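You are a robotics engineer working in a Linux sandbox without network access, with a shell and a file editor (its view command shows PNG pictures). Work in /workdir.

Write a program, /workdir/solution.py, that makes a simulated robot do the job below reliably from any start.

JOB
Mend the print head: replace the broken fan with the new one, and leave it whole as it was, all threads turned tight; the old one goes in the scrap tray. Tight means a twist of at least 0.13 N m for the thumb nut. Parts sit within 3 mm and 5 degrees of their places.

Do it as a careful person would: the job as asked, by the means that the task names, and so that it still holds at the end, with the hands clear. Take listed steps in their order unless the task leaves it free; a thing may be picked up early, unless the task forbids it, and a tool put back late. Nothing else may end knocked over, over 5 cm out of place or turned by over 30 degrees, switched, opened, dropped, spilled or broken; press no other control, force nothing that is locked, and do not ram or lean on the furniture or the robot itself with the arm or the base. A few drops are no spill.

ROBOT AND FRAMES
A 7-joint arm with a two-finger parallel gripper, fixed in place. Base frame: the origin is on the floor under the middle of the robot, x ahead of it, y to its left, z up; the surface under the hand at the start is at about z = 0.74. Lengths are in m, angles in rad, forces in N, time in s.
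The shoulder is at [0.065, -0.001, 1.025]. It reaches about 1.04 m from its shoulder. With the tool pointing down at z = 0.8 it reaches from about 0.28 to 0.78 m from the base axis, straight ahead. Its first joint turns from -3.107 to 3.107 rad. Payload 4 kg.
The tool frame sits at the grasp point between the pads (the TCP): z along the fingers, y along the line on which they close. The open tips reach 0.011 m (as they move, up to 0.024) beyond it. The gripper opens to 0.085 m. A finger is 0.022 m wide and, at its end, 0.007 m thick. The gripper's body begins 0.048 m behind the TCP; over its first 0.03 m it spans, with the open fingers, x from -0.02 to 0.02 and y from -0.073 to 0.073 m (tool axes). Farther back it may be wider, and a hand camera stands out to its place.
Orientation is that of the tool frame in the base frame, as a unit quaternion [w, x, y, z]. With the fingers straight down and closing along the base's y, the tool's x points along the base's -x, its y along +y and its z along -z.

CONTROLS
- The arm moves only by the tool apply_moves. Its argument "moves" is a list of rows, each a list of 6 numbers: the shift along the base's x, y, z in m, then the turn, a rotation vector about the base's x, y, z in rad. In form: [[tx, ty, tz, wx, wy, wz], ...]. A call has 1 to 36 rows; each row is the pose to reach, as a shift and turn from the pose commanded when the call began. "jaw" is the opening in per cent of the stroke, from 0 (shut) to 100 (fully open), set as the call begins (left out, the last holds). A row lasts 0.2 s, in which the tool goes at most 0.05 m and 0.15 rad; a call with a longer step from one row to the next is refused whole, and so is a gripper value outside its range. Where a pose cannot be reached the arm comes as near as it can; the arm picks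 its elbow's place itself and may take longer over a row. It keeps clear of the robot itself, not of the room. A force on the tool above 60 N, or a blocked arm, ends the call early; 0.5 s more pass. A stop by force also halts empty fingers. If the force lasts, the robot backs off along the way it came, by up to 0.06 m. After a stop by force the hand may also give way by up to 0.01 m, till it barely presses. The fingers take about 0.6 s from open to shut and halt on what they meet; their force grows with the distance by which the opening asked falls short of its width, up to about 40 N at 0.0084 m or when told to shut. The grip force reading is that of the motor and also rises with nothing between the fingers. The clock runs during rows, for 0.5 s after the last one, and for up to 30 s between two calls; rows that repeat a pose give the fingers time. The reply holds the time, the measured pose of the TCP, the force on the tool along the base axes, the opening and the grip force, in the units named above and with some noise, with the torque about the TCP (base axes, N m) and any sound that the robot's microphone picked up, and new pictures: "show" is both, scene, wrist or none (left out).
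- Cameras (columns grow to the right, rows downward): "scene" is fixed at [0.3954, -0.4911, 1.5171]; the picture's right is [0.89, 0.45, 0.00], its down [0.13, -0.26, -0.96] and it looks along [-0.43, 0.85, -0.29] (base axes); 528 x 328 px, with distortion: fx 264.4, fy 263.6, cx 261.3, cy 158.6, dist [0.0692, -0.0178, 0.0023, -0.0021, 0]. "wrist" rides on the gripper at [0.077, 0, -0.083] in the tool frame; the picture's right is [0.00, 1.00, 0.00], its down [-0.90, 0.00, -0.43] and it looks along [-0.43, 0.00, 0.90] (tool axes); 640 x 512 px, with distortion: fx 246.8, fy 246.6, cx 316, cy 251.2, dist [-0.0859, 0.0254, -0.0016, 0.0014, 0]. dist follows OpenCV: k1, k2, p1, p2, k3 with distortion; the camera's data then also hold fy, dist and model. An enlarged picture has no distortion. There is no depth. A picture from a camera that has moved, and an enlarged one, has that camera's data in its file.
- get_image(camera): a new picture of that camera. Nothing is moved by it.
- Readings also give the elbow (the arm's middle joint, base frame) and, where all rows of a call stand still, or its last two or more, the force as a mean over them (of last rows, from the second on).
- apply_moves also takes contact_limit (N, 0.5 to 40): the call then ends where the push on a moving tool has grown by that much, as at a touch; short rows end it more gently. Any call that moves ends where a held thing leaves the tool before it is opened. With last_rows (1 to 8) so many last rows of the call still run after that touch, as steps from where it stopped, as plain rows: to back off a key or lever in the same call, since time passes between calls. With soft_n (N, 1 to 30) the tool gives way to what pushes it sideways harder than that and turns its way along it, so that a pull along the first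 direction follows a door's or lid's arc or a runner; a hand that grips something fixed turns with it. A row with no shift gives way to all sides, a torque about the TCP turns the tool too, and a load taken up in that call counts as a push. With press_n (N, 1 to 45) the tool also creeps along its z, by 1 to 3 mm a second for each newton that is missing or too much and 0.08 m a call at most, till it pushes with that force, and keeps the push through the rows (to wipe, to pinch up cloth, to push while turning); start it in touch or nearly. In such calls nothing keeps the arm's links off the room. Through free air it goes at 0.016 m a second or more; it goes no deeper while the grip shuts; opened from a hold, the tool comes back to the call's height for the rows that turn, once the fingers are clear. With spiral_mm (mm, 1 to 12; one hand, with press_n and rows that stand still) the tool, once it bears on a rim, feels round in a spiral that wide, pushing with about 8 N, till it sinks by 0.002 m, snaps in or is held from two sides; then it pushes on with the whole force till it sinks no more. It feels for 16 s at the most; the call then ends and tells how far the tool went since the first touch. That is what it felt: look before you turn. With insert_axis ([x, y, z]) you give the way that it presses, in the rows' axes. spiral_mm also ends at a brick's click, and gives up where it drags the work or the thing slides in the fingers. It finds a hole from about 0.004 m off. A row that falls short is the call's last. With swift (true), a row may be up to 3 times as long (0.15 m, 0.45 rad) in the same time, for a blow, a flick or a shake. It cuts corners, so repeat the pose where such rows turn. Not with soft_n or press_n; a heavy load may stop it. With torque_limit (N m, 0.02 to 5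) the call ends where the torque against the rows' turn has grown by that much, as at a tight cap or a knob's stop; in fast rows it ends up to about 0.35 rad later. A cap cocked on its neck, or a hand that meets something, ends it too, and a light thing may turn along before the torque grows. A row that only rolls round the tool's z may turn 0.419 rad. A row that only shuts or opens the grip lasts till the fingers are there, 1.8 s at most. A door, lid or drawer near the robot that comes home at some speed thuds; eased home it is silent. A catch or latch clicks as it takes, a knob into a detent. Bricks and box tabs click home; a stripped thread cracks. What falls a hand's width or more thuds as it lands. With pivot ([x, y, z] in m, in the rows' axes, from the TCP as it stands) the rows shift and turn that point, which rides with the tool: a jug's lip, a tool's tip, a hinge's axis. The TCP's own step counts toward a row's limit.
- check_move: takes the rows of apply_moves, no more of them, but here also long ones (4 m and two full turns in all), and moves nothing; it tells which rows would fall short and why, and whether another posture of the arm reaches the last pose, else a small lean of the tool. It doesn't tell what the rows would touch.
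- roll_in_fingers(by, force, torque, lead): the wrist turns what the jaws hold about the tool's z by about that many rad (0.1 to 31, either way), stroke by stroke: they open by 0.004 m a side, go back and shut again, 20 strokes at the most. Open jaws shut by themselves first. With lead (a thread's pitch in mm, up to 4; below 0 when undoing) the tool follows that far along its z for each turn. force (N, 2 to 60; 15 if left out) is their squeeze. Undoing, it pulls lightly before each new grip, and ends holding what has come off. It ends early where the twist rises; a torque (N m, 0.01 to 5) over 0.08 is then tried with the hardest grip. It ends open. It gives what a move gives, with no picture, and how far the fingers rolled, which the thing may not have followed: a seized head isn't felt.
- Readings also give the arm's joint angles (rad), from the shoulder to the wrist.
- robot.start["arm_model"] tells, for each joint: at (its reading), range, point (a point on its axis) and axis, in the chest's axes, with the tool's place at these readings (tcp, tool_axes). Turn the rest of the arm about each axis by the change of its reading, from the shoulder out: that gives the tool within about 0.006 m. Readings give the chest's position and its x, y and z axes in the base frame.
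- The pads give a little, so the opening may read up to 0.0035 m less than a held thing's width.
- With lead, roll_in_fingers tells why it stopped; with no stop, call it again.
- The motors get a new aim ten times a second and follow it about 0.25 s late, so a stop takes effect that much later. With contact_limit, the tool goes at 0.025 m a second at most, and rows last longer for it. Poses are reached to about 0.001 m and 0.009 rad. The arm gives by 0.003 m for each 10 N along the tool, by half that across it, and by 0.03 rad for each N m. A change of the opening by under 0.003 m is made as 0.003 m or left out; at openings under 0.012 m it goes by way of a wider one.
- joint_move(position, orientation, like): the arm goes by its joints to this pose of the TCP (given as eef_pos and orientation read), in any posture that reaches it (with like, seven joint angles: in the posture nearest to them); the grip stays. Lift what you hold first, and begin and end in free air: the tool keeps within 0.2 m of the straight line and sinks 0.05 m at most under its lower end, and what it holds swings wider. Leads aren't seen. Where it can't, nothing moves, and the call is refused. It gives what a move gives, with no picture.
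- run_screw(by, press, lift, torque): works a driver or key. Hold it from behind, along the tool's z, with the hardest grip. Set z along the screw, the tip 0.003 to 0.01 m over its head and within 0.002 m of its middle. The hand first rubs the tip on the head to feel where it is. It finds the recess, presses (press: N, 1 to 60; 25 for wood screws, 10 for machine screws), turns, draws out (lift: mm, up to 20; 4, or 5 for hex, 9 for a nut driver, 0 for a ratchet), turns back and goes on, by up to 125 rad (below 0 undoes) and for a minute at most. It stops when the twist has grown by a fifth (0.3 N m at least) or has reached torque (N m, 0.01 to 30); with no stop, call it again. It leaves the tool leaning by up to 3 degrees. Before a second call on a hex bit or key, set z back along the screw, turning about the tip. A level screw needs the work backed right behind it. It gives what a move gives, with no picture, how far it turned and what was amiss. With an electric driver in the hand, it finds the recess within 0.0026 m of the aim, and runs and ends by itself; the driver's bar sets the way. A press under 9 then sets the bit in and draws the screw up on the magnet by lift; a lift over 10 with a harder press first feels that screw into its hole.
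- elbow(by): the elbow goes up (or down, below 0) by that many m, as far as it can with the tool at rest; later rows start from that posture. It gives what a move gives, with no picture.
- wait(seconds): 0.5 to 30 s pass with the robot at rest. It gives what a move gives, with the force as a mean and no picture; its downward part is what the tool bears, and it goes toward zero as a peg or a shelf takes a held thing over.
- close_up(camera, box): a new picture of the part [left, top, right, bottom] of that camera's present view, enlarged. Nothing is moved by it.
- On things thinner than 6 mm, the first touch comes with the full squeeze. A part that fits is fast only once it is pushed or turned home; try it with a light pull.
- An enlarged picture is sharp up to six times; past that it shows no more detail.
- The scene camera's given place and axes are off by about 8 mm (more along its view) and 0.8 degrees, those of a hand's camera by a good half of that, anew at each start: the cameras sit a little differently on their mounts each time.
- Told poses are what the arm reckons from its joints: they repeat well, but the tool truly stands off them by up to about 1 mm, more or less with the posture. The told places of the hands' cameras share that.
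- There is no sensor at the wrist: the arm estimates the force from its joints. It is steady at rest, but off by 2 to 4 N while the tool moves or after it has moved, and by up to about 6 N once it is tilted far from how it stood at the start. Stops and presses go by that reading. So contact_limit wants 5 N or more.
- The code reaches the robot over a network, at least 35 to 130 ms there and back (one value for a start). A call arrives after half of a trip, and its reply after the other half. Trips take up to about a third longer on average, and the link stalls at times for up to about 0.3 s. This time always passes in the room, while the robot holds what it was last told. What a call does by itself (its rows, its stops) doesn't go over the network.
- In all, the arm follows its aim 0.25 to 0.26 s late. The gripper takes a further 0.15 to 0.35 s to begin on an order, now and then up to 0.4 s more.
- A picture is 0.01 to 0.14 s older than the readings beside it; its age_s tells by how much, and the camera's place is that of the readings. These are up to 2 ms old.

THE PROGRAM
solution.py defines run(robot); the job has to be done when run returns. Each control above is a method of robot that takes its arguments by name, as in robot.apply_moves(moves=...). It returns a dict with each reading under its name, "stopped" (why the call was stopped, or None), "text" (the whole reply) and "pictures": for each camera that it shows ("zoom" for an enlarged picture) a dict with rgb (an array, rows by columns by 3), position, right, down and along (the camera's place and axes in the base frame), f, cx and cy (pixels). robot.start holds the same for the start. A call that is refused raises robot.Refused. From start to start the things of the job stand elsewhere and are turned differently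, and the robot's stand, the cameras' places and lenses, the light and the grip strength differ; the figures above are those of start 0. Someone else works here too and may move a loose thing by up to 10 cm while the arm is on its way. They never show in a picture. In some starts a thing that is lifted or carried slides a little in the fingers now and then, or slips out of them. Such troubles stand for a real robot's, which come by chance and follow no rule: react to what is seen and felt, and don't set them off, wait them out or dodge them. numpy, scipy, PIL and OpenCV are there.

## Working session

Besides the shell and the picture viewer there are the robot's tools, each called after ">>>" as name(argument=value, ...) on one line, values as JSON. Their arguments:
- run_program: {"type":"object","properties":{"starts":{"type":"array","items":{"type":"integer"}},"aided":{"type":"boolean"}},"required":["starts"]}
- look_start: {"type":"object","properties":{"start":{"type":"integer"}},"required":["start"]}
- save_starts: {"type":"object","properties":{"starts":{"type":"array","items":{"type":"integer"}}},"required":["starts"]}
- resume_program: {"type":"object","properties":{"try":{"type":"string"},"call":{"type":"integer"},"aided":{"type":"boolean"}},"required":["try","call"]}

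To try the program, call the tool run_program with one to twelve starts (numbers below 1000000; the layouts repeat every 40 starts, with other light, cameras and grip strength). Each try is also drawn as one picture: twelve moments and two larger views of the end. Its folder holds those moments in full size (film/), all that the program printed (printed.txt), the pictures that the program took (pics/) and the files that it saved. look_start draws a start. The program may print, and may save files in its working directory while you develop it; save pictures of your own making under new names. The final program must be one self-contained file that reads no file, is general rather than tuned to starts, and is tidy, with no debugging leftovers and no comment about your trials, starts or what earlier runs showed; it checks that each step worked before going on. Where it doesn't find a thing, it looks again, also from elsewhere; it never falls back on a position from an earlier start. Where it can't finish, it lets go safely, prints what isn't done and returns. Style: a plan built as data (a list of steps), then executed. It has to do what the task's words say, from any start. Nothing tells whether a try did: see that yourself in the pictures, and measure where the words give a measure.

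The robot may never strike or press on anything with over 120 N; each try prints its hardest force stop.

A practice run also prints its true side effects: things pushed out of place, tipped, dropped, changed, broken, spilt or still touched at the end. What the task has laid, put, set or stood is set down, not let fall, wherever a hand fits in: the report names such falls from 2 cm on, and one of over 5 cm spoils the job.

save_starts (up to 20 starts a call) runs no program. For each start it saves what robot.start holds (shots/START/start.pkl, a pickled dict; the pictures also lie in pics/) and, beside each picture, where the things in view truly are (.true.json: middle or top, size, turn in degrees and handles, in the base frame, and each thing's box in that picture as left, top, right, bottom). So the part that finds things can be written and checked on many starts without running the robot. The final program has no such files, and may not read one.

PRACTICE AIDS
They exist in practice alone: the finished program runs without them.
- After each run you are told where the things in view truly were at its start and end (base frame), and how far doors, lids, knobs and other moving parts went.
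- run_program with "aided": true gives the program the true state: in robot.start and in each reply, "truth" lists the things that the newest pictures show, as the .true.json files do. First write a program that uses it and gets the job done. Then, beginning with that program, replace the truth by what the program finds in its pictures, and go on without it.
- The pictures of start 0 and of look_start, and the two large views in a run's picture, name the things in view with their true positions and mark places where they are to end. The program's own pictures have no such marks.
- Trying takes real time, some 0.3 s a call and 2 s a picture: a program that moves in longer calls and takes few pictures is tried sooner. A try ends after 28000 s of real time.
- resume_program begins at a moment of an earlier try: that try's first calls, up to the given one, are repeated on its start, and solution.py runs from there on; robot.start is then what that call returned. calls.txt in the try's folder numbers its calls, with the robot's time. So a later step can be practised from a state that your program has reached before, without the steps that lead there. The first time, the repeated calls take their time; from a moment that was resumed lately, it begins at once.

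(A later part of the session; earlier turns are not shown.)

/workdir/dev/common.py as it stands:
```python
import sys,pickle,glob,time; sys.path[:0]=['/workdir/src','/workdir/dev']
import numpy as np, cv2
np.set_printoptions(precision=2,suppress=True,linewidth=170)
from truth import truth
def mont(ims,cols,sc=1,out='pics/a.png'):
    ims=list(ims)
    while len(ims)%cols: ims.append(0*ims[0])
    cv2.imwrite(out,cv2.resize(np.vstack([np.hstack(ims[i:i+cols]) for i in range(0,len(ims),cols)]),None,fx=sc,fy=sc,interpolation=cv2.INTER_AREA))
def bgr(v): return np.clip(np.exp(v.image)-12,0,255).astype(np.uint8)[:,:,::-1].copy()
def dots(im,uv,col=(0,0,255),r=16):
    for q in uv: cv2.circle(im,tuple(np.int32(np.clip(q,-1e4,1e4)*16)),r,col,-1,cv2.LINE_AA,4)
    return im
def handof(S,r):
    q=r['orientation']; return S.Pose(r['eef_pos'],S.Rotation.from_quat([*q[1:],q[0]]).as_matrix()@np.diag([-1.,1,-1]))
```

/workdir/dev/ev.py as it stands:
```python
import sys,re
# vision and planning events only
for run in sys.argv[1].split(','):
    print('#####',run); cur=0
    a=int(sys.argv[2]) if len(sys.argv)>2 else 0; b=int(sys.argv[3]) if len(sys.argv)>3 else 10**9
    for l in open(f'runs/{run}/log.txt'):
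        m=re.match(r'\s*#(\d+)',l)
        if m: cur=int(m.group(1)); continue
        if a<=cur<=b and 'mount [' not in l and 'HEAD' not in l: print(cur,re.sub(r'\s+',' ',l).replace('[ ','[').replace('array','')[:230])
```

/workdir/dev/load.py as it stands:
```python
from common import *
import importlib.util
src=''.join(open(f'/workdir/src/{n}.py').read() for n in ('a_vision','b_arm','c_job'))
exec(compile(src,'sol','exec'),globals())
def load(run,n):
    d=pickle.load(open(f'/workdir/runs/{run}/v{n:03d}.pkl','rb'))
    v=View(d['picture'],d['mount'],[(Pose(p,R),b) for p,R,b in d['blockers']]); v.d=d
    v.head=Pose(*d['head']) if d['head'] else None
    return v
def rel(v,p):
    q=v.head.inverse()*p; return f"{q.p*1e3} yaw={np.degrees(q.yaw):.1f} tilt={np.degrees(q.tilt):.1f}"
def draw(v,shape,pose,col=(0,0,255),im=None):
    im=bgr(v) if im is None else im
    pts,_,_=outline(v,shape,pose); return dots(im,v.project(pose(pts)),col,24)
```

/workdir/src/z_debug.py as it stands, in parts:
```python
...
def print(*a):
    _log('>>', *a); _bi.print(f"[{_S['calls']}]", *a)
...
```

```bash
cd /workdir && python3 dev/ev.py 030_start12 238 911 | grep -v "fit.*in hand" | uniq | cut -c1-190 | head -110
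```

```text
##### 030_start12
241 >> (forced drop of the front nut at [-19.7 -19.3 84.2]) 
244 >> screw on the front thumb nut: the held thing left the tool 
248  glimpse v039 NUT at [-283.1 -11.9 18.4] share=0.79 merit=11 [-279. -9.4 14.6] yaw=36.8 tilt=59.9 
249  glimpse v040 NUT at [-44.1 -156.2 7.6] share=0.50 merit=5 [-38. -158.6 7. ] yaw=42.2 tilt=72.4 
250  glimpse v041 NUT at [12.1 -10.2 69.6] share=0.51 merit=9 [8.4 -5.5 74.8] yaw=-27.4 tilt=160.9 
251  glimpse v042 NUT at [9.3 12.9 69.6] share=0.57 merit=11 [12. 15.1 67.3] yaw=72.9 tilt=111.1 
252  glimpse v043 NUT at [-11.7 11.5 69.6] share=0.45 merit=4 [-2.1 5.6 69.9] yaw=158.7 tilt=106.4 
253  glimpse v044 NUT at [12.1 -6.7 69.6] share=0.61 merit=11 [4.4 -9.2 71.1] yaw=-28.3 tilt=151.2 
254  glimpse v045 NUT at [-330.8 82.7 21.4] share=0.69 merit=9 [-336.1 77. 25.3] yaw=8.0 tilt=119.0 
255  glimpse v046 NUT at [-257.5 123.5 20.4] share=0.47 merit=2 [-265.9 127.2 25.1] yaw=171.1 tilt=123.8 
261  examine [44, 47, 48] NUT share=0.62 merit=24 [12.9 -14. 56.9] yaw=55.1 tilt=74.1 centre=[7.9 -8.8 59. ] | truth [(([-16.6, -6.3, 72.5]), 96), (([-120.6, 55.1, 6.4]), 0)] 
261  placed front nut [12.9 -14. 56.9] yaw=133.4 tilt=74.1 
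261  grasp front nut w=19 yaw-easy=1.09 pitch=-0.00 roll=0.00 part tilt=1.29 
263  fit v049 NUT share=0.65 [11.8 -14.6 56.9] yaw=130.7 tilt=74.1 
263  fit v049 NUT share=0.62 [11. -15.1 56.9] yaw=129.1 tilt=74.1 
263  placed front nut [11.8 -14.6 56.9] yaw=130.7 tilt=74.1 
268 >> screw on the front thumb nut: the fingers met something on the way to the front nut 
272  glimpse v051 NUT at [-13.1 -10.1 69.3] share=0.69 merit=14 [-9.4 -13.1 76.6] yaw=89.4 tilt=89.1 
273  glimpse v052 NUT at [-284.1 -12.5 18.4] share=0.71 merit=9 [-280.8 -6.2 14.2] yaw=34.1 tilt=60.9 
274  glimpse v053 NUT at [-21.8 -153.3 7.6] share=0.50 merit=5 [-27.2 -161. 9.1] yaw=26.3 tilt=122.6 
275  glimpse v054 NUT at [-7.8 -11.8 69.3] share=0.78 merit=16 [-9.4 -12.8 74.7] yaw=95.0 tilt=91.2 
276  glimpse v055 NUT at [10.4 14.8 69.3] share=0.37 merit=2 [14.5 14.2 66.4] yaw=50.6 tilt=72.1 
277  glimpse v056 NUT at [-331.4 82.3 21.3] share=0.67 merit=10 [-326.2 80.2 16.5] yaw=31.3 tilt=61.5 
278  glimpse v057 NUT at [-177.4 -142.7 7.5] share=0.65 merit=8 [-185.5 -144.1 9.8] yaw=-71.2 tilt=116.3 
279  glimpse v058 NUT at [-258.3 123.1 20.3] share=0.26 merit=-2 [-252.7 133.8 21.9] yaw=113.9 tilt=106.8 
284  examine [54, 59, 60] NUT share=0.55 merit=23 [-2. -5.5 59. ] yaw=73.2 tilt=93.6 centre=[-4.3 -12.6 58.5] | truth [(([-16.6, -6.3, 72.5]), 96), (([-120.6, 55.1, 6.4]), 0)] 
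290  examine [51, 61, 62] NUT share=0.53 merit=22 [-11.8 -0.8 75.4] yaw=62.0 tilt=71.1 centre=[-13.4 -7.7 77.9] | truth [(([-16.6, -6.3, 72.5]), 96), (([-120.6, 55.1, 6.4]), 0)] 
295  examine [56, 63, 64] NUT share=0.27 merit=-6 [-320.9 82.7 27.7] yaw=27.8 tilt=122.9 centre=[-326.8 80.5 23.6] | truth [(([-16.6, -6.3, 72.5]), 96), (([-120.6, 55.1, 6.4]), 0)] 
298  glimpse v066 NUT at [-13.4 -9.9 69.1] share=0.76 merit=19 [-13.5 3.2 77. ] yaw=88.8 tilt=84.7 
299  glimpse v067 NUT at [-111.6 55.4 7.4] share=0.54 merit=5 [-110.6 56. -0.4] yaw=44.9 tilt=2.2 
300  glimpse v068 NUT at [11.8 -11.2 69.1] share=0.70 merit=12 [19.2 -1.2 64.4] yaw=-7.0 tilt=89.9 
301  glimpse v069 NUT at [11.8 -7.7 69.1] share=0.69 merit=11 [12.1 -14.5 63. ] yaw=126.6 tilt=89.2 
302  glimpse v070 NUT at [-12.1 10.9 69.1] share=0.66 merit=10 [-13. 13. 51.8] yaw=45.3 tilt=9.7 
303  glimpse v071 NUT at [7.8 12.2 69.1] share=0.52 merit=6 [1.6 6. 66.7] yaw=50.6 tilt=95.6 
304  glimpse v072 NUT at [-8.1 -11.7 69.1] share=0.74 merit=18 [-13. 2.9 77.5] yaw=83.9 tilt=83.1 
305  glimpse v073 NUT at [-40.8 -153.1 7.6] share=0.43 merit=1 [-40.4 -156.8 12.1] yaw=123.5 tilt=122.3 
311  examine [66, 74, 75] NUT share=0.60 merit=31 [-9.5 -1.2 73.6] yaw=53.7 tilt=76.7 centre=[-12.4 -7.8 75.3] | truth [(([-16.6, -6.3, 72.5]), 96), (([-120.6, 55.1, 6.4]), 0)] 
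317  examine [72, 76, 77] NUT share=0.59 merit=31 [-14.5 1. 78.2] yaw=92.7 tilt=85.2 centre=[-13.5 -6.4 78.8] | truth [(([-16.6, -6.3, 72.5]), 96), (([-120.6, 55.1, 6.4]), 0)] 
323  examine [68, 78, 79] NUT share=0.48 merit=20 [4.6 -4.1 57. ] yaw=32.4 tilt=80.8 centre=[10.1 -9.1 58.2] | truth [(([-16.6, -6.3, 72.5]), 96), (([-120.6, 55.1, 6.4]), 0)] 
326  glimpse v081 NUT at [-280.8 -14.6 19.9] share=0.64 merit=9 [-277.6 -9.2 16.9] yaw=35.9 tilt=62.1 
327  glimpse v082 NUT at [-234.6 38.8 10.8] share=0.21 merit=3 [-236. 44.9 11.7] yaw=82.9 tilt=96.0 
328  glimpse v083 NUT at [-243.4 -11.1 7.4] share=0.07 merit=-1 [-242. -8.2 13.3] yaw=11.4 tilt=133.3 
329  glimpse v084 NUT at [10.3 -6.3 68.7] share=0.38 merit=6 [3.1 -6.5 58.8] yaw=45.6 tilt=8.8 
330  glimpse v085 NUT at [-332.9 80.7 18.7] share=0.75 merit=10 [-326.8 77. 15.1] yaw=35.3 tilt=61.2 
331  glimpse v086 NUT at [11.7 9.7 68.7] share=0.31 merit=4 [6.8 16.9 69.6] yaw=78.2 tilt=76.1 
332  glimpse v087 NUT at [-257.4 123. 22.1] share=0.53 merit=6 [-254.6 117. 21.1] yaw=85.8 tilt=75.5 
337  examine [85, 88, 89] NUT share=0.30 merit=1 [-329. 76.6 2.1] yaw=54.5 tilt=30.8 centre=[-330.4 80.2 8.5] | truth [(([-16.6, -6.3, 72.5]), 96), (([-120.6, 55.1, 6.4]), 0)] 
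343  examine [81, 90, 91] NUT share=0.21 merit=-1 [-281.6 -13.1 8.6] yaw=41.6 tilt=62.5 centre=[-287.5 -16.1 12. ] | truth [(([-16.6, -6.3, 72.5]), 96), (([-120.6, 55.1, 6.4]), 0)] 
349  examine [87, 92, 93] NUT share=0.21 merit=-2 [-255.2 128.8 31.3] yaw=-117.1 tilt=99.0 centre=[-252.3 122. 30.1] | truth [(([-16.6, -6.3, 72.5]), 96), (([-120.6, 55.1, 6.4]), 0)] 
352  glimpse v095 NUT at [-13.7 -6.7 68.9] share=0.53 merit=13 [-14.8 -3.5 63.5] yaw=47.0 tilt=21.9 
353  glimpse v096 NUT at [-7.4 14.7 68.8] share=0.14 merit=2 [-6.9 9. 73.8] yaw=138.9 tilt=146.2 
354  glimpse v097 NUT at [-193. 27.5 16.5] share=0.49 merit=3 [-201. 29.2 15.8] yaw=81.3 tilt=75.2 
355  glimpse v098 NUT at [-0.3 14.7 68.8] share=0.14 merit=2 [-8. 9. 74.4] yaw=137.2 tilt=146.2 
356  glimpse v099 NUT at [-21.6 67.6 37. ] share=0.16 merit=3 [-33.4 70.6 30.8] yaw=34.7 tilt=43.4 
357  glimpse v100 NUT at [-21.6 48.2 37. ] share=0.47 merit=7 [-20.4 46.3 30.9] yaw=39.1 tilt=33.1 
358  glimpse v101 NUT at [-247. 125.3 17.6] share=0.43 merit=2 [-254. 123.5 17.3] yaw=19.8 tilt=88.7 
359  glimpse v102 NUT at [-23.7 18.5 50.7] share=0.76 merit=10 [-18.8 12.9 52.7] yaw=95.9 tilt=104.9 
364  examine [95, 103, 104] NUT share=0.55 merit=20 [-15.1 -8.4 70. ] yaw=-30.1 tilt=120.7 centre=[-8.8 -7. 66.2] | truth [(([-16.6, -6.3, 72.5]), 96), (([-120.6, 55.1, 6.4]), 0)] 
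370  examine [102, 105, 106] NUT share=0.42 merit=13 [-20.2 11.3 50.2] yaw=105.0 tilt=115.2 centre=[-20. 18.1 47. ] | truth [(([-16.6, -6.3, 72.5]), 96), (([-120.6, 55.1, 6.4]), 0)] 
373  glimpse v108 NUT at [-12.5 -10.8 69.2] share=0.74 merit=19 [-15.7 -6.2 58.3] yaw=48.3 tilt=39.2 
374  glimpse v109 NUT at [10.1 12.7 69.2] share=0.58 merit=8 [3.4 5.6 65.7] yaw=61.5 tilt=109.9 
375  glimpse v110 NUT at [-254.3 41.5 25.7] share=0.46 merit=7 [-256.7 45.6 23. ] yaw=37.4 tilt=47.5 
376  glimpse v111 NUT at [-11.2 12.7 69.2] share=0.45 merit=6 [-1.9 16.7 66. ] yaw=52.1 tilt=58.1 
377  glimpse v112 NUT at [-7.2 -12.6 69.2] share=0.68 merit=16 [-15.5 -6.2 58.7] yaw=49.6 tilt=38.3 
378  glimpse v113 NUT at [6.1 -12.6 69.2] share=0.50 merit=7 [-4.9 -16.1 67.5] yaw=-75.2 tilt=142.8 
379  glimpse v114 NUT at [14.1 -4.6 69.2] share=0.45 merit=7 [11.2 -2.4 73.3] yaw=55.6 tilt=138.4 
384  examine [108, 115, 116] NUT share=0.65 merit=38 [-12.4 -0.3 74. ] yaw=58.9 tilt=65.9 centre=[-13.7 -7. 77.1] | truth [(([-16.6, -6.3, 72.5]), 96), (([-120.6, 55.1, 6.4]), 0)] 
384  placed front nut [-12.4 -0.3 74. ] yaw=-101.2 tilt=65.9 
384  grasp front nut w=19 yaw-easy=0.24 pitch=0.29 roll=0.24 part tilt=1.15 
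386  fit v117 NUT share=0.60 [-13.1 -0.2 74. ] yaw=-105.8 tilt=65.9 
386  fit v117 NUT share=0.62 [-13. -1.7 74. ] yaw=-105.7 tilt=65.9 
389  glimpse v119 NUT at [-282.6 -11.4 19.4] share=0.68 merit=9 [-277.2 -10.9 15.4] yaw=37.6 tilt=59.7 
390  glimpse v120 NUT at [-11.8 -9.7 69.5] share=0.71 merit=13 [-9.5 -0.8 69.7] yaw=83.3 tilt=92.0 
391  glimpse v121 NUT at [10.3 13.8 69.5] share=0.47 merit=6 [3.3 5.9 67. ] yaw=63.5 tilt=108.6 
392  glimpse v122 NUT at [-10.7 12.3 69.5] share=0.58 merit=7 [-3.2 6. 69.3] yaw=177.3 tilt=108.7 
393  glimpse v123 NUT at [-330. 83. 22.4] share=0.67 merit=8 [-335.7 76.8 25.4] yaw=27.3 tilt=120.3 
394  glimpse v124 NUT at [-257.1 123.6 21.4] share=0.48 merit=3 [-260.8 129.2 26. ] yaw=170.5 tilt=123.1 
399  examine [120, 125, 126] NUT share=0.51 merit=18 [-8.5 -0.9 73.6] yaw=58.0 tilt=74.4 centre=[-11.5 -7.4 75.6] | truth [(([-16.6, -6.3, 72.5]), 96), (([-120.6, 55.1, 6.4]), 0)] 
404  examine [119, 127, 128] NUT share=0.33 merit=4 [-282.7 -12.3 10.8] yaw=36.2 tilt=62.1 centre=[-288.5 -15.5 14.3] | truth [(([-16.6, -6.3, 72.5]), 96), (([-120.6, 55.1, 6.4]), 0)] 
410  examine [123, 129, 130] NUT share=0.32 merit=-7 [-329.1 80. 14. ] yaw=33.5 tilt=62.0 centre=[-335.3 77.7 17.6] | truth [(([-16.6, -6.3, 72.5]), 96), (([-120.6, 55.1, 6.4]), 0)] 
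413  glimpse v132 NUT at [11.4 12.7 69.1] share=0.36 merit=5 [2.9 10. 66.6] yaw=30.5 tilt=74.4 
414  glimpse v133 NUT at [13.2 10.9 69.1] share=0.48 merit=8 [14.4 11.4 67.4] yaw=-31.1 tilt=161.7 
415  glimpse v134 NUT at [-16.1 15.3 69.1] share=0.57 merit=9 [-5.6 4.2 68.7] yaw=-99.4 tilt=112.6 
416  glimpse v135 NUT at [6.6 -6.1 81.6] share=0.30 merit=6 [4.8 -0.9 83. ] yaw=21.6 tilt=70.6 
417  glimpse v136 NUT at [6.1 14.5 69.1] share=0.44 merit=6 [-0.8 20.6 69.6] yaw=75.2 tilt=79.5 
418  glimpse v137 NUT at [-12.6 11.8 69.1] share=0.44 merit=8 [-6.3 11.9 74.6] yaw=-31.2 tilt=149.0 
419  glimpse v138 NUT at [-93. -156.2 7.5] share=0.33 merit=-4 [-99.1 -161. 10.3] yaw=95.7 tilt=112.6 
425  examine [134, 139, 140] NUT share=0.46 merit=13 [-12.7 13.1 57. ] yaw=68.3 tilt=60.6 centre=[-8.4 8.2 60.7] | truth [(([-16.6, -6.3, 72.5]), 96), (([-120.6, 55.1, 6.4]), 0)] 
428  glimpse v142 NUT at [-245.5 -12.4 7.4] share=0.28 merit=1 [-254.2 -21.8 10.1] yaw=103.0 tilt=110.2 
429  glimpse v143 NUT at [-281. -16.6 17.6] share=0.11 merit=0 [-280.2 -16.2 17.2] yaw=16.5 tilt=89.3 
430  glimpse v144 NUT at [-213.7 5.3 7.4] share=0.38 merit=-1 [-206.9 9.8 14.8] yaw=-135.4 tilt=177.8 
431  glimpse v145 NUT at [-281. -13.1 17.6] share=0.65 merit=10 [-276.5 -15.2 13.5] yaw=37.3 tilt=62.8 
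432  glimpse v146 NUT at [11.4 -7.2 68.7] share=0.34 merit=7 [8.7 -6.1 75.5] yaw=-84.8 tilt=158.1 
433  glimpse v147 NUT at [9.9 11.6 68.7] share=0.45 merit=8 [8.1 18.3 64.7] yaw=80.6 tilt=87.2 
434  glimpse v148 NUT at [-330.6 82.9 19.8] share=0.69 merit=10 [-327.7 81.6 16.3] yaw=34.9 tilt=61.3 
435  glimpse v149 NUT at [-257.1 123.4 23.2] share=0.39 merit=4 [-258.8 114.1 22.5] yaw=37.0 tilt=74.4 
440  examine [148, 150, 151] NUT share=0.23 merit=2 [-333.9 78. -0.8] yaw=45.4 tilt=36.0 centre=[-330.5 80.8 5.3] | truth [(([-16.6, -6.3, 72.5]), 96), (([-120.6, 55.1, 6.4]), 0)] 
446  examine [145, 152, 153] NUT share=0.17 merit=-4 [-282.6 -13.3 8. ] yaw=41.8 tilt=57.5 centre=[-288.4 -15.9 12. ] | truth [(([-16.6, -6.3, 72.5]), 96), (([-120.6, 55.1, 6.4]), 0)] 
449  glimpse v155 NUT at [-16.7 -8.7 68.8] share=0.62 merit=15 [-18. -13. 73.5] yaw=91.7 tilt=115.4 
450  glimpse v156 NUT at [-193.6 28.8 15.4] share=0.40 merit=3 [-200. 25.4 13.6] yaw=73.6 tilt=69.6 
451  glimpse v157 NUT at [-6.7 14.1 68.8] share=0.12 merit=1 [-17.7 15.5 67.5] yaw=-7.7 tilt=80.1 
452  glimpse v158 NUT at [-1.4 15.9 68.8] share=0.14 merit=2 [-6.9 8.9 73.6] yaw=138.8 tilt=146.3 
453  glimpse v159 NUT at [-21.3 46.3 35.8] share=0.47 merit=3 [-11.6 44.5 41. ] yaw=14.7 tilt=148.7 
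454  glimpse v160 NUT at [-21.2 67.4 37. ] share=0.36 merit=5 [-18.3 67.2 29.8] yaw=41.4 tilt=28.6 
455  glimpse v161 NUT at [-246.6 125.1 17.6] share=0.52 merit=4 [-254.7 123.3 17.8] yaw=16.1 tilt=94.1 
460  examine [155, 162, 163] NUT share=0.65 merit=37 [-16. -13.3 73.1] yaw=100.6 tilt=93.1 centre=[-16.9 -5.8 72.7] | truth [(([-16.6, -6.3, 72.5]), 96), (([-120.6, 55.1, 6.4]), 0)] 
460  placed front nut [-16. -13.3 73.1] yaw=97.0 tilt=93.1 
460  grasp front nut w=13 yaw-easy=-1.14 pitch=1.29 roll=0.05 part tilt=1.62 
463  fit v164 NUT share=0.38 [-17.4 -11.4 73.1] yaw=97.8 tilt=93.1 
```

```bash
cd /workdir && grep -h -B3 ">>.*\(left the tool\|slipped\)" runs/01[4-9]*/log.txt runs/02*/log.txt runs/030*/log.txt | grep -c ">>.*\(left the tool\|slipped\)"; for r in runs/0{19,20,22,24,25,28,30}*; do python3 - $r <<'EOF'
import sys,re
L=[l for l in open(sys.argv[1]+'/log.txt') if l.startswith('>>')]
nat=[l.strip() for i,l in enumerate(L) if ('left the tool' in l or 'slipped' in l) and not (i and 'forced' in L[i-1])]
if nat: print(sys.argv[1],nat)
EOF
done; ls -d runs/0{19,20,22,24,25,28,30}* | wc -l; python3 - <<'EOF'
import sys; sys.path.insert(0,'/workdir/dev')
from load import *
ims=[bgr(load('030_start23',n)) for n in (62,65,66,77)]+[bgr(load('030_start12',n)) for n in (66,74,75,155)]+[bgr(load('030_start31',n)) for n in (35,59,65,67)]
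mont([cv2.resize(i,(640,512)) for i in ims],4,0.62)
EOF
```

```text
93
runs/020_start2 ['>> take off the rear thumb nut: the rear nut slipped out of the fingers']
runs/020_start36 ['>> take off the rear thumb nut: stopped in row 8: the held thing left the tool; the commanded pose is now the measured one']
runs/024_start6 ['>> take off the rear thumb nut: stopped in row 6: the held thing left the tool; the commanded pose is now the measured one']
runs/024_start7 ['>> screw on the rear thumb nut: the rear nut slipped out of the fingers']
46
```

View /workdir/pics/a.png

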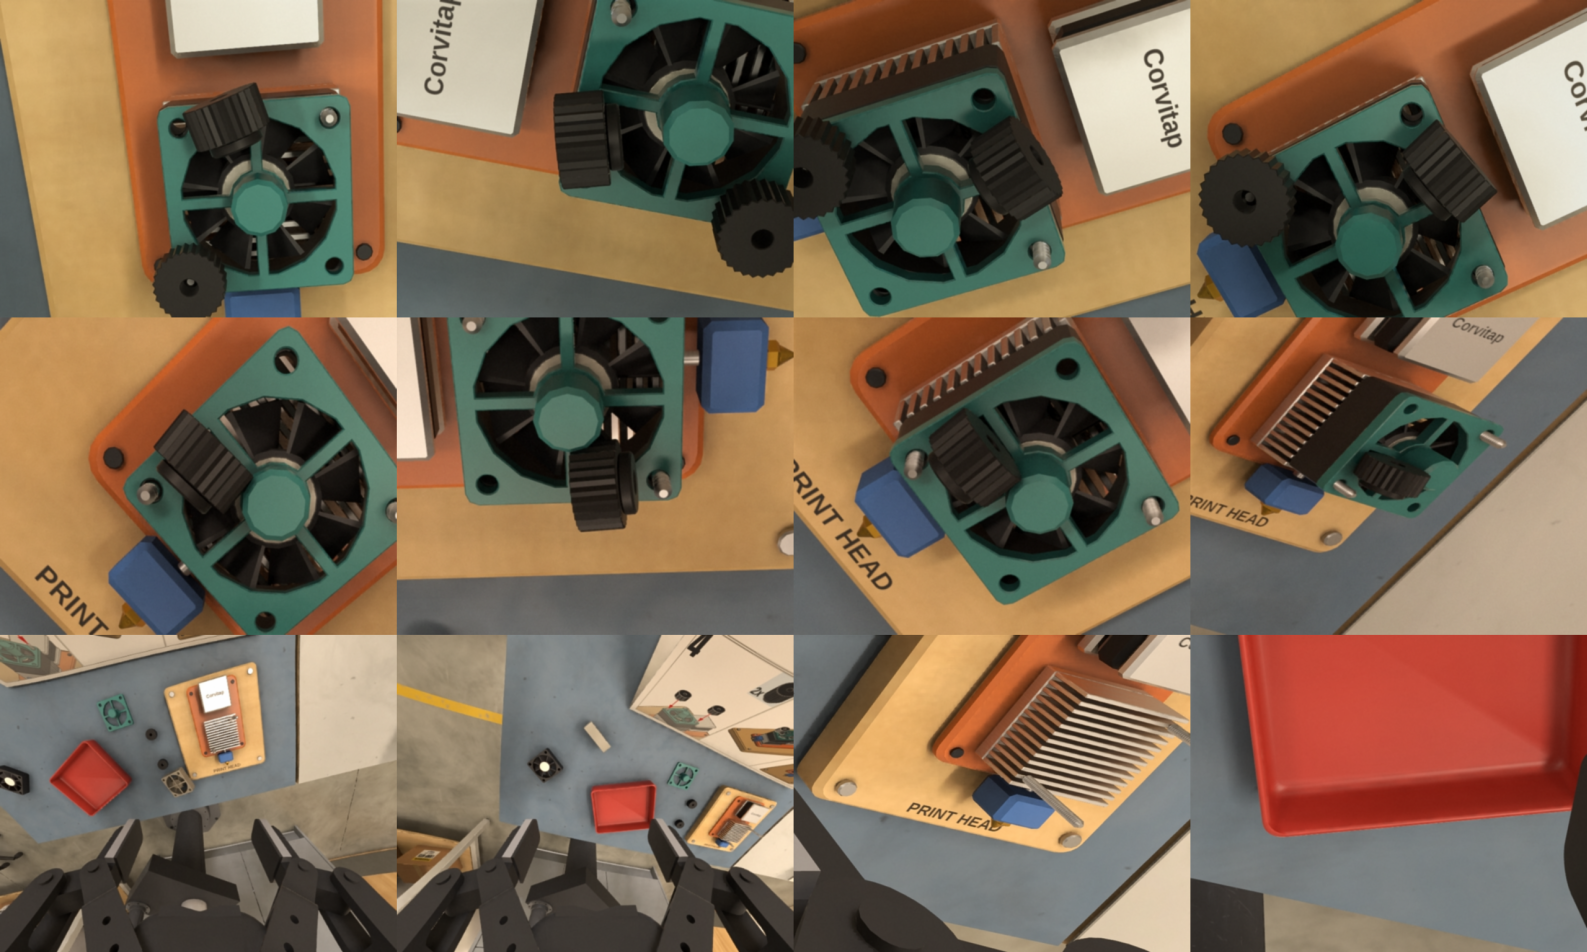

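```bash
cd /workdir && ls && wc -l src/*.py && cat build.sh && cat src/a_vision.py
```

```text
build.sh
dev
pics
runs
shots
solution.py
src
src_v1
src_v2
src_v3
src_v4
start0
  503 src/a_vision.py
  282 src/b_arm.py
  861 src/c_job.py
   99 src/z_debug.py
 1745 total
#!/bin/bash
# build.sh final | debug
cd /workdir; cat src/a_vision.py src/b_arm.py src/c_job.py > solution.py
[ "$1" = final ] || cat src/z_debug.py $2 >> solution.py
python3 -c "import solution" && wc -l solution.py
"""Replaces the print head's broken fan with the new one.

Everything is found with the wrist camera, by fitting the outlines of the parts
to its pictures. The job itself is the list PLAN at the end of the file.

A part's frame has its origin in the middle of its underside. The head's frame
has its origin on the bench under the fan, with y toward the motor. The hand's
frame sits at the TCP, with z up along the fingers and x away from the camera.
"""
from collections import namedtuple

import cv2
import numpy as np
from scipy import ndimage
from scipy.optimize import least_squares
from scipy.spatial.transform import Rotation

MM = 1e-3
QUARTER = np.pi / 2
UP = np.array([0.0, 0.0, 1.0])
BENCH_HEIGHT = 0.74


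class Trouble(Exception):
    """An attempt went wrong in a way that another attempt may mend."""


class Failure(Exception):
    """The job cannot go on."""


# ---------------------------------------------------------------- geometry

def rotation(vector):
    return cv2.Rodrigues(np.asarray(vector, float))[0]


def direction(bearing):
    return np.array([np.cos(bearing), np.sin(bearing), 0.0])


def nearest(angle, to, period=2 * np.pi):
    """The angle, shifted by whole periods to lie nearest to another."""
    return angle + period * round((to - angle) / period)


def apart(a, b):
    """Horizontal distance between points."""
    return np.linalg.norm((np.asarray(a) - b)[..., :2], axis=-1)


def grid(xs, ys, zs=(0.0,)):
    return np.stack(np.meshgrid(xs, ys, zs, indexing="ij"), -1).reshape(-1, 3)


def spread(half, step):
    count = int(round(half / step))
    return np.arange(-count, count + 1) * step


class Pose:
    def __init__(self, p, R):
        self.p, self.R = np.array(p, float), R

    @classmethod
    def of(cls, x=0.0, y=0.0, z=0.0, yaw=0.0, pitch=0.0, roll=0.0):
        return cls([x, y, z], Rotation.from_euler("ZYX", [yaw, pitch, roll]).as_matrix())

    @property
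    def yaw(self):
        return np.arctan2(-self.R[0, 1], self.R[1, 1])

    @property
    def tilt(self):
        return np.arccos(np.clip(self.R[2, 2], -1, 1))

    def __call__(self, points):
        return np.asarray(points) @ self.R.T + self.p

    def __mul__(self, other):
        return Pose(self(other.p), self.R @ other.R)

    def local(self, points):
        return (np.asarray(points) - self.p) @ self.R

    def inverse(self):
        return Pose(-self.p @ self.R, self.R.T)

    def upright(self):
        return Pose.of(*self.p, self.yaw)

    def backed(self, distance):
        return self.shifted(self.R[:, 2] * distance)

    def shifted(self, shift):
        return Pose(self.p + shift, self.R)

    def raised(self, height):
        return self.shifted(UP * height)

    def turned(self, vector, about):
        R = rotation(vector)
        return Pose(about + R @ (self.p - about), R @ self.R)

    def nudged(self, twist):
        """Shifted and turned a little along and about its own axes."""
        return self * Pose(twist[:3], rotation(twist[3:]))


def behind(eye, points, boxes):
    """Which points the boxes (x0, x1, y0, y1, z0, z1) hide from the eye."""
    hidden = np.zeros(len(points), bool)
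    rays = eye - points
    rays[abs(rays) < 1e-9] = 1e-9
    for box in boxes:
        a, b = (box[0::2] - points) / rays, (box[1::2] - points) / rays
        enter, leave = np.minimum(a, b).max(1), np.maximum(a, b).min(1)
        hidden |= (enter < leave) & (enter < 1) & (leave > 0.004)
    return hidden


def gaps(boxes, points):
    """How far each point lies outside each box; negative inside it."""
    sides = np.maximum(boxes[:, None, 0::2] - points, points - boxes[:, None, 1::2])
    return np.linalg.norm(sides.clip(0), axis=2) + sides.max(2).clip(None, 0)


def box_points(boxes, count=5):
    return np.vstack([grid(*(np.linspace(box[k], box[k + 1], count) for k in (0, 2, 4)))
                      for box in boxes])


def flat_grid(half, step):
    return grid(spread(half, step), spread(half, step))


# ------------------------------------------------------------------ shapes

# Directions in log colour in which a thing exceeds its surroundings.
DARK = np.array([-0.5, -0.5, -0.5])
TEAL = np.array([-0.7, 0.7, 0.0])
RED = np.array([1.0, -1.0, 0.0])
WARM = np.array([0.7, 0.0, -0.7])
BEIGE = np.array([-0.4, 1.9, -1.5])

# A convex piece of a shape: a part of its body (face 0) or a mark on its top (1) or underside (-1).
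Piece = namedtuple("Piece", "corners cue samples face")
Shape = namedtuple("Shape", "pieces centre radius symmetry cues")


def slab(x0, x1, y0, y1, rounding, levels, cue, samples, face=0):
    """A prism on a rounded rectangle, given in mm."""
    angles = (np.arange(32) + 0.5) * np.pi / 16
    cos, sin = np.cos(angles), np.sin(angles)
    x = np.where(cos > 0, x1 - rounding, x0 + rounding) + 1.004 * rounding * cos
    y = np.where(sin > 0, y1 - rounding, y0 + rounding) + 1.004 * rounding * sin
    corners = np.vstack([np.c_[x, y, np.full(32, z)] for z in levels])
    return Piece(corners * MM, cue, samples, face)


def disc(x, y, r, levels, cue, samples, face=0):
    return slab(x - r, x + r, y - r, y + r, r, levels, cue, samples, face)


FAN_MARKS = [disc(0, 0, 9.56, [15], -DARK, 28, 1)] + [
    disc(x, y, 2.4, [level], DARK, 8, face)
    for x in (-20, 20) for y in (-20, 20) for level, face in ((15, 1), (0, -1))]

HEAD = Shape(
    [slab(-75.2, 75.2, -75.1, 90.2, 8, [0.5, 16], WARM, 80),
     slab(-39.9, 39.9, -34.9, 79.9, 6, [20.5, 23], RED, 70, 1),
     *[disc(x, y, 3.9, [19.5, 21], -WARM, 10, 1) for x in (-63, 63) for y in (-62.8, 78)],
     *[disc(x, y, 2.7, [25, 26], DARK, 10, 1) for x in (-33, 33) for y in (-27, 70)]],
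    np.array([0, 7.5, 18]) * MM, 90 * MM, 1, [BEIGE, WARM])
TRAY = Shape([slab(-65, 65, -55, 55, 7, [1, 27], RED, 100)], UP * 14 * MM, 65 * MM, 2, [RED])
NUT = Shape(
    [disc(0, 0, 9.55, [3, 13], DARK, 48), disc(0, 0, 6.8, [0.1, 4], DARK, 30),
     disc(0, 0, 2.4, [13.1], DARK, 14, 1), disc(0, 0, 2.4, [0], DARK, 14, -1)],
    UP * 7.5 * MM, 10 * MM, 0, [DARK])
GUARD = Shape(
    [slab(-25.4, 25.4, -25.4, 25.4, 3.5, [0.8, 4], TEAL, 100), disc(0, 0, 7, [4, 16], TEAL, 24),
     disc(0, 0, 6.8, [16], TEAL - DARK / 2, 20, 1)],
    UP * 3 * MM, 28 * MM, 4, [TEAL])
NEW_FAN = Shape(
    [slab(-25, 25, -25, 25, 3.4, [0.6, 15], DARK, 72), *FAN_MARKS],
    UP * 7.5 * MM, 28 * MM, 4, [DARK])
OLD_FAN = Shape(
    [disc(0, 0, 22.5, [15], DARK, 40, 1), disc(0, 0, 22.5, [0], DARK, 40, -1), *FAN_MARKS],
    UP * 7.5 * MM, 28 * MM, 4, [BEIGE, DARK])

# Solids as boxes. The head: board, plate, heat sink, motor, hot end and the two studs.
HEAD_BOXES = np.array([[-75, 75, -75, 90, 0, 18], [-40, 40, -35, 80, 18, 24],
                       [-25, 25, -25, 25, 27, 44], [-22, 22, 36, 80, 27, 48],
                       [-12, 12, -54, -26, 27, 44], [-23, -17, -23, -17, 44, 71],
                       [17, 23, 17, 23, 44, 71]]) * MM
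TRAY_BOXES = np.array([[-65, 65, -55, -48, 0, 28], [-65, 65, 48, 55, 0, 28],
                       [-65, -58, -55, 55, 0, 28], [58, 65, -55, 55, 0, 28],
                       [-58, 58, -48, 48, 0, 4]]) * MM
STACK_BOXES = np.array([[-30, 30, -30, 30, 27, 76]]) * MM
NUT_BOXES = np.array([[-9.7, 9.7, -9.7, 9.7, 0, 13]]) * MM
GUARD_BOXES = np.array([[-25.4, 25.4, -25.4, 25.4, 0, 4], [-7, 7, -7, 7, 4, 16]]) * MM
FAN_BOXES = np.array([[-25, 25, -25, 25, 0, 15]]) * MM
CAMERA_BOX = np.array([-100, -40, -25, 25, 62, 110]) * MM


def tip_depth(width):
    """How far the fingertips reach beyond the TCP at an opening."""
    return np.interp(width, [0.021, 0.036, 0.051, 0.068, 0.085],
                     [0.0239, 0.0228, 0.0205, 0.0166, 0.0108])


def hand_boxes(width):
    """The gripper as boxes in the hand's frame."""
    y, z = width / 2, -tip_depth(width)
    left = np.array([[-0.0115, 0.0115, y + 0.001, y + 0.008, z, z + 0.04],
                     [-0.009, 0.009, y + 0.007, y + 0.018, z + 0.004, z + 0.04],
                     [-0.02, 0.02, y + 0.001, y + 0.035, z + 0.036, 0.08]])
    right = left[:, [0, 1, 3, 2, 4, 5]] * [1, 1, -1, -1, 1, 1]
    return np.vstack([left, right, [-0.03, 0.03, -0.045, 0.045, 0.045, 0.08],
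                      [-0.045, 0.045, -0.045, 0.045, 0.08, 0.2],
                      [-0.05, 0.05, -0.05, 0.05, 0.23, 0.36]])


def hand_points(width):
    return box_points(np.vstack([hand_boxes(width), CAMERA_BOX]))


# ------------------------------------------------------------------ vision

class View:
    """A picture, its camera, and the things (pose, boxes) that block its sight."""

    def __init__(self, picture, mount, blockers):
        u, _, vt = np.linalg.svd(np.c_[picture["right"], picture["down"], picture["along"]])
        self.told = Pose(picture["position"], u @ vt)
        self.camera = self.told.nudged(mount)
        self.focal = np.array([picture["f"], picture.get("fy", picture["f"])])
        self.middle = np.array([picture["cx"], picture["cy"]])
        self.distortion = np.array(picture.get("dist", np.zeros(5)), float)
        self.image = cv2.GaussianBlur(np.log(picture["rgb"].astype(np.float32) + 12), (0, 0), 0.8)
        self.size = np.array(self.image.shape[1::-1])
        self.blockers = blockers

    def project(self, points):
        q = self.camera.local(points)
        depth = np.maximum(q[..., 2], 1e-3)
        x, y = q[..., 0] / depth, q[..., 1] / depth
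        k1, k2, p1, p2, k3 = self.distortion
        r2 = np.minimum(x * x + y * y, 5.0)
        radial = 1 + r2 * (k1 + r2 * (k2 + r2 * k3))
        u = x * radial + 2 * p1 * x * y + p2 * (r2 + 2 * x * x)
        v = y * radial + 2 * p2 * x * y + p1 * (r2 + 2 * y * y)
        return np.stack([u, v], -1) * self.focal + self.middle

    def scale(self, point):
        """Pixels per metre at a point."""
        return self.focal[0] / max(self.camera.local(point)[2], 0.03)

    def sees(self, points):
        pixels = self.project(points)
        seen = (pixels > 3).all(1) & (pixels < self.size - 4).all(1)
        for pose, boxes in self.blockers:
            seen[seen] = ~behind(pose.local(self.camera.p), pose.local(points[seen]), boxes)
        return seen

    def colours(self, pixels):
        flat = pixels.reshape(-1, 2).astype(np.float32)
        rows = np.pad(flat, ((0, -len(flat) % 1024), (0, 0))).reshape(-1, 1024, 2)
        values = cv2.remap(self.image, rows, None, cv2.INTER_LINEAR,
                           borderMode=cv2.BORDER_REPLICATE)
        return values.reshape(-1, 3)[:len(flat)].reshape(*pixels.shape[:-1], 3)


def outline(view, shape, pose):
    """Visible points of a shape's outline, their outward normals in the picture, their cues."""
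    eye = pose.local(view.camera.p)
    rows, body = [np.zeros((0, 9))], []
    for corners, cue, samples, face in shape.pieces:
        sight = eye - corners.mean(0)
        if face and face * sight[2] < 0.3 * np.linalg.norm(sight):
            continue
        pixels = view.project(pose(corners))
        loop = cv2.convexHull(pixels.astype(np.float32), returnPoints=False)[:, 0]
        loop = np.append(loop, loop[0])
        sides = np.diff(pixels[loop], axis=0)
        lengths = np.linalg.norm(sides, axis=1) + 1e-9
        normals = sides[:, ::-1] * [1, -1] / lengths[:, None]
        ends = np.cumsum(lengths)
        along = (np.arange(samples) + 0.5) / samples * ends[-1]
        k = np.searchsorted(ends, along)
        back = ((ends[k] - along) / lengths[k])[:, None]
        points = corners[loop[k + 1]] * (1 - back) + corners[loop[k]] * back
        rows.append(np.hstack([points, normals[k], np.tile([*cue, face], (samples, 1))]))
        if not face:
            body.append((normals, (pixels[loop[1:]] * normals).sum(1)))
    table = np.vstack(rows)
    pixels = view.project(pose(table[:, :3]))
    keep = view.sees(pose(table[:, :3]))
    for normals, limits in body:
        inside = (pixels @ normals.T - limits).max(1) < -0.3 * MM * view.scale(pose.p)
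        keep &= ~inside | (table[:, 8] != 0)
    return table[keep, :3], table[keep, 3:5], table[keep, 5:8]


def usual_samples(shape):
    return sum(piece.samples for piece in shape.pieces if piece.face >= 0)


def search_step(shape):
    return 2 * MM + shape.radius / 20


def contrast(view, shape, pose, shifts):
    """How well a shape's outline stands out in a picture, for each shift of a pose."""
    points, normals, cues = outline(view, shape, pose)
    if len(points) < 8:
        return np.zeros(len(shifts))
    gap = normals * max(1.5, 0.7 * search_step(shape) * view.scale(pose.p))
    pixels = view.project(pose(points) + shifts[:, None])
    steps = ((view.colours(pixels - gap) - view.colours(pixels + gap)) * cues).sum(-1)
    return np.clip(steps, -0.1, 0.35).sum(1) / max(len(points), 0.4 * usual_samples(shape))


def ranked(views, shape, poses, shifts):
    """Each pose at its best shift, with its contrast, the best first."""
    found = []
    for pose in poses:
        scores = np.mean([contrast(view, shape, pose, shifts) for view in views], axis=0)
        found.append((scores.max(), pose.shifted(shifts[scores.argmax()])))
    return sorted(found, key=lambda entry: -entry[0])


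def seek(view, shape, poses, shifts):
    return ranked([view], shape, poses, shifts)[0][1]


def find_edges(view, pixels, normals, cues, reach):
    """Offset to the best edge along each normal, and that edge's strength from 0 to 1."""
    offsets = np.arange(-reach - 2, reach + 3.0)
    lines = pixels[:, None] + offsets[:, None] * normals[:, None]
    aside = (normals[:, ::-1] * [1.2, -1.2])[:, None]
    colours = sum(view.colours(lines + k * aside) for k in (-1, 0, 1)) / 3
    profile = (colours * cues[:, None]).sum(-1)
    slope = profile[:, :-2] - profile[:, 2:]
    left, middle, right = slope[:, :-2], slope[:, 1:-1], slope[:, 2:]
    offsets = offsets[2:-2]
    merit = np.where((middle >= left) & (middle > right), middle, 0)
    k = (merit * np.exp(-0.5 * (offsets / reach) ** 2)).argmax(1)
    a, b, c, strength = (m[np.arange(len(k)), k] for m in (left, middle, right, merit))
    fraction = np.clip(0.5 * (a - c) / np.minimum(a - 2 * b + c, -1e-6), -0.5, 0.5)
    return offsets[k] + fraction, np.where(strength > 0.04, np.minimum(strength / 0.2, 1), 0)


# Doubts of a fit: shifts along and turns about x, y and z.
STANDING = np.array([5 * MM, 5 * MM, 5 * MM, 0.01, 0.01, 0.03])
LYING = np.array([5 * MM, 5 * MM, 0.3 * MM, 0.003, 0.003, 0.1])
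LOOSE = np.array([4 * MM, 4 * MM, 4 * MM, 0.1, 0.1, 0.1])
SEATED = np.array([0.5 * MM, 0.5 * MM, 3 * MM, 0.03, 0.03, 0.03])
THREADED = np.array([0.1 * MM, 0.1 * MM, 3 * MM, 0.01, 0.01, 0.01])
HELD = np.array([0.35 * MM, 1 * MM, 3 * MM, 0.01, 0.05, 0.02])

# A fitted pose; the share of its outline that lies on edges; how much of the pictures it explains.
Match = namedtuple("Match", "pose share merit")


def fit(views, shape, start, doubt, axes=np.eye(3)):
    """Refines a pose whose six doubts lie along and about the axes."""
    centre = start(shape.centre)

    def posed(x):
        twist = x * doubt
        return start.turned(axes @ twist[3:], centre).shifted(axes @ twist[:3])

    def misses(x):
        pose = posed(x)
        return np.concatenate([((view.project(pose(points)) - edges) * normals).sum(1)
                               for view, points, normals, edges in traces])

    x = np.zeros(6)
    for narrowing in (1.2, 0.8, 0.5, 0.3, 0.25, 0.25):
        traces, strength, scale = [], [], []
        for view in views:
            points, normals, cues = outline(view, shape, posed(x))
            if len(points) >= 12:
                pixels = view.project(posed(x)(points))
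                reach = max(2, int(narrowing * search_step(shape) * view.scale(centre)))
                offsets, found = find_edges(view, pixels, normals, cues, reach)
                traces.append((view, points, normals, pixels + normals * offsets[:, None]))
                strength += list(found)
                scale += [view.scale(centre)] * len(found)
        if not traces:
            return Match(start, 0.0, 0.0)
        strength, scale, miss = np.array(strength), np.array(scale), misses(x)
        tolerance = np.maximum(0.8, narrowing * search_step(shape) * scale / 5)
        slopes = np.column_stack([(misses(x + 0.01 * e) - miss) / 0.01 for e in np.eye(6)])
        step, weight = np.zeros(6), strength
        for _ in range(5):
            step = np.linalg.solve(slopes.T * weight @ slopes + np.eye(6),
                                   -slopes.T * weight @ miss - x)
            weight = strength / (1 + ((miss + slopes @ step) / tolerance) ** 2)
        x = x + step
    agree = (abs(misses(x)) < np.maximum(1.0, 0.5 * MM * scale)) & (strength > 0.3)
    share = agree.sum() / max(len(agree), 0.3 * usual_samples(shape) * len(views))
    return Match(posed(x), share, (agree - 0.4).sum())


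def best_fit(view, shape, starts, doubt, axes=np.eye(3)):
    """The best of the fits from several starts, given as pairs (trust, pose)."""
    matches = [(trust, fit([view], shape, start, doubt, axes)) for trust, start in starts]
    return max(matches, key=lambda entry: entry[0] * entry[1].merit)[1]


def loose_fit(views, shape, start):
    """A fit that is free every way. A nut counts for less where it is not all of one hue."""
    pose, share, merit = fit(views, shape, start, LOOSE)
    if shape is not NUT:
        return Match(pose, share, merit)
    rim = shape.pieces[0].corners
    inside = pose(np.vstack([rim.mean(0) + (rim - rim.mean(0)) * k for k in (0.85, 0.65, 0.4)]))
    strays = []
    for view in views:
        colours = view.colours(view.project(inside))
        hues = colours - colours.mean(1, keepdims=True)
        strays += list(view.sees(inside)
                       & (np.linalg.norm(hues - np.median(hues, axis=0), axis=1) > 0.1))
    purity = np.interp(np.mean(strays), [0.12, 0.5], [1, 0.25])
    return Match(pose, share * purity, merit * purity)


def headings(shape, spacing=None):
    """The turns about a shape's own axis that a search has to try."""
    if not shape.symmetry:
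        return np.zeros(1)
    spacing = spacing or 1.3 * search_step(shape) / shape.radius
    return np.arange(0, 2 * np.pi / shape.symmetry, spacing)


def attitudes(shape, centre, spacing=None):
    """Poses of a shape about its centre: upright, or tumbled every way in steps of the spacing."""
    leans = [np.zeros(3)]
    for tilt in np.linspace(0, np.pi, 1 + 2 * round(QUARTER / spacing))[1:] if spacing else ():
        count = max(1, round(2 * np.pi * np.sin(tilt) / spacing))
        leans += [tilt * direction(2 * np.pi * k / count) for k in range(count)]
    spins = [Pose.of(*-shape.centre).turned(UP * yaw, np.zeros(3))
             for yaw in headings(shape, spacing)]
    return [Pose(centre, rotation(lean)) * spin for lean in leans for spin in spins]


def blobs(view, shape, level, ground):
    """Places at a height where a patch of a shape's colour and size stands out from the ground."""
    cell = max(2.5 * MM, shape.radius / 10)
    points = flat_grid(0.6, cell) + [*view.camera.p[:2], level]
    seen = view.sees(points).reshape(len(spread(0.6, cell)), -1)
    colours = view.colours(view.project(points)) - ground

    def mean(values, radius):
        weight, total = (cv2.GaussianBlur(m.astype(np.float32), (0, 0), radius / cell)
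                         for m in (seen, values.reshape(seen.shape) * seen))
        return total / (weight + 0.02)

    places, strengths = [], []
    for cue in shape.cues:
        excess = (colours @ cue).clip(0)
        response = (mean(excess, 0.55 * shape.radius) - mean(excess, 1.4 * shape.radius)) * seen
        peaks = response == ndimage.maximum_filter(response, int(1.5 * shape.radius / cell))
        peaks &= response > 0.02
        places += list(points[peaks.ravel()])
        strengths += list(response[peaks])
    return [places[k] for k in np.argsort(strengths)[::-1][:60]]


def candidates(view, shape, places):
    """Rough upright poses of a shape at places of a picture, the most likely first."""
    shifts = flat_grid(0.55 * shape.radius, search_step(shape))
    found = [ranked([view], shape, attitudes(shape, place), shifts)[0] for place in places]
    return [pose for score, pose in sorted(found, key=lambda entry: -entry[0]) if score > 0.1]


def glimpse(view, shape, place):
    """The ways in which a shape may lie near a place of one picture, the best match first."""
    shifts = flat_grid(0.3 * shape.radius + 4 * MM, search_step(shape))
    poses = [pose for _, pose in ranked([view], shape, attitudes(shape, place, 0.35), shifts)]
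    flat = [next(pose for pose in poses if side * pose.R[2, 2] > 0.99) for side in (1, -1)]
    matches = [loose_fit([view], shape, pose) for pose in poses[:16] + flat]
    return sorted(matches, key=lambda match: -match.merit)


def triangulate(views, shape, poses):
    """Fits poses that suit the first picture to all pictures, at whatever depth."""
    centre = poses[0](shape.centre)
    sight = views[0].camera.p - centre
    depths = spread(0.03, 1.5 * MM)[:, None] * sight / np.linalg.norm(sight)
    return [loose_fit(views, shape, pose) for _, pose in ranked(views, shape, poses, depths)]


def settled(pose, shape, floor):
    """A measured pose, made exact where it is nearly upright or nearly on a floor."""
    if pose.tilt < 0.08:
        pose = pose.upright()
        return pose.raised(floor - pose.p[2]) if pose.p[2] < floor + 2 * MM else pose
    if not shape.symmetry:
        return Pose.of(*pose.p, np.arctan2(pose.R[1, 2], pose.R[0, 2]), pose.tilt)
    return pose
```

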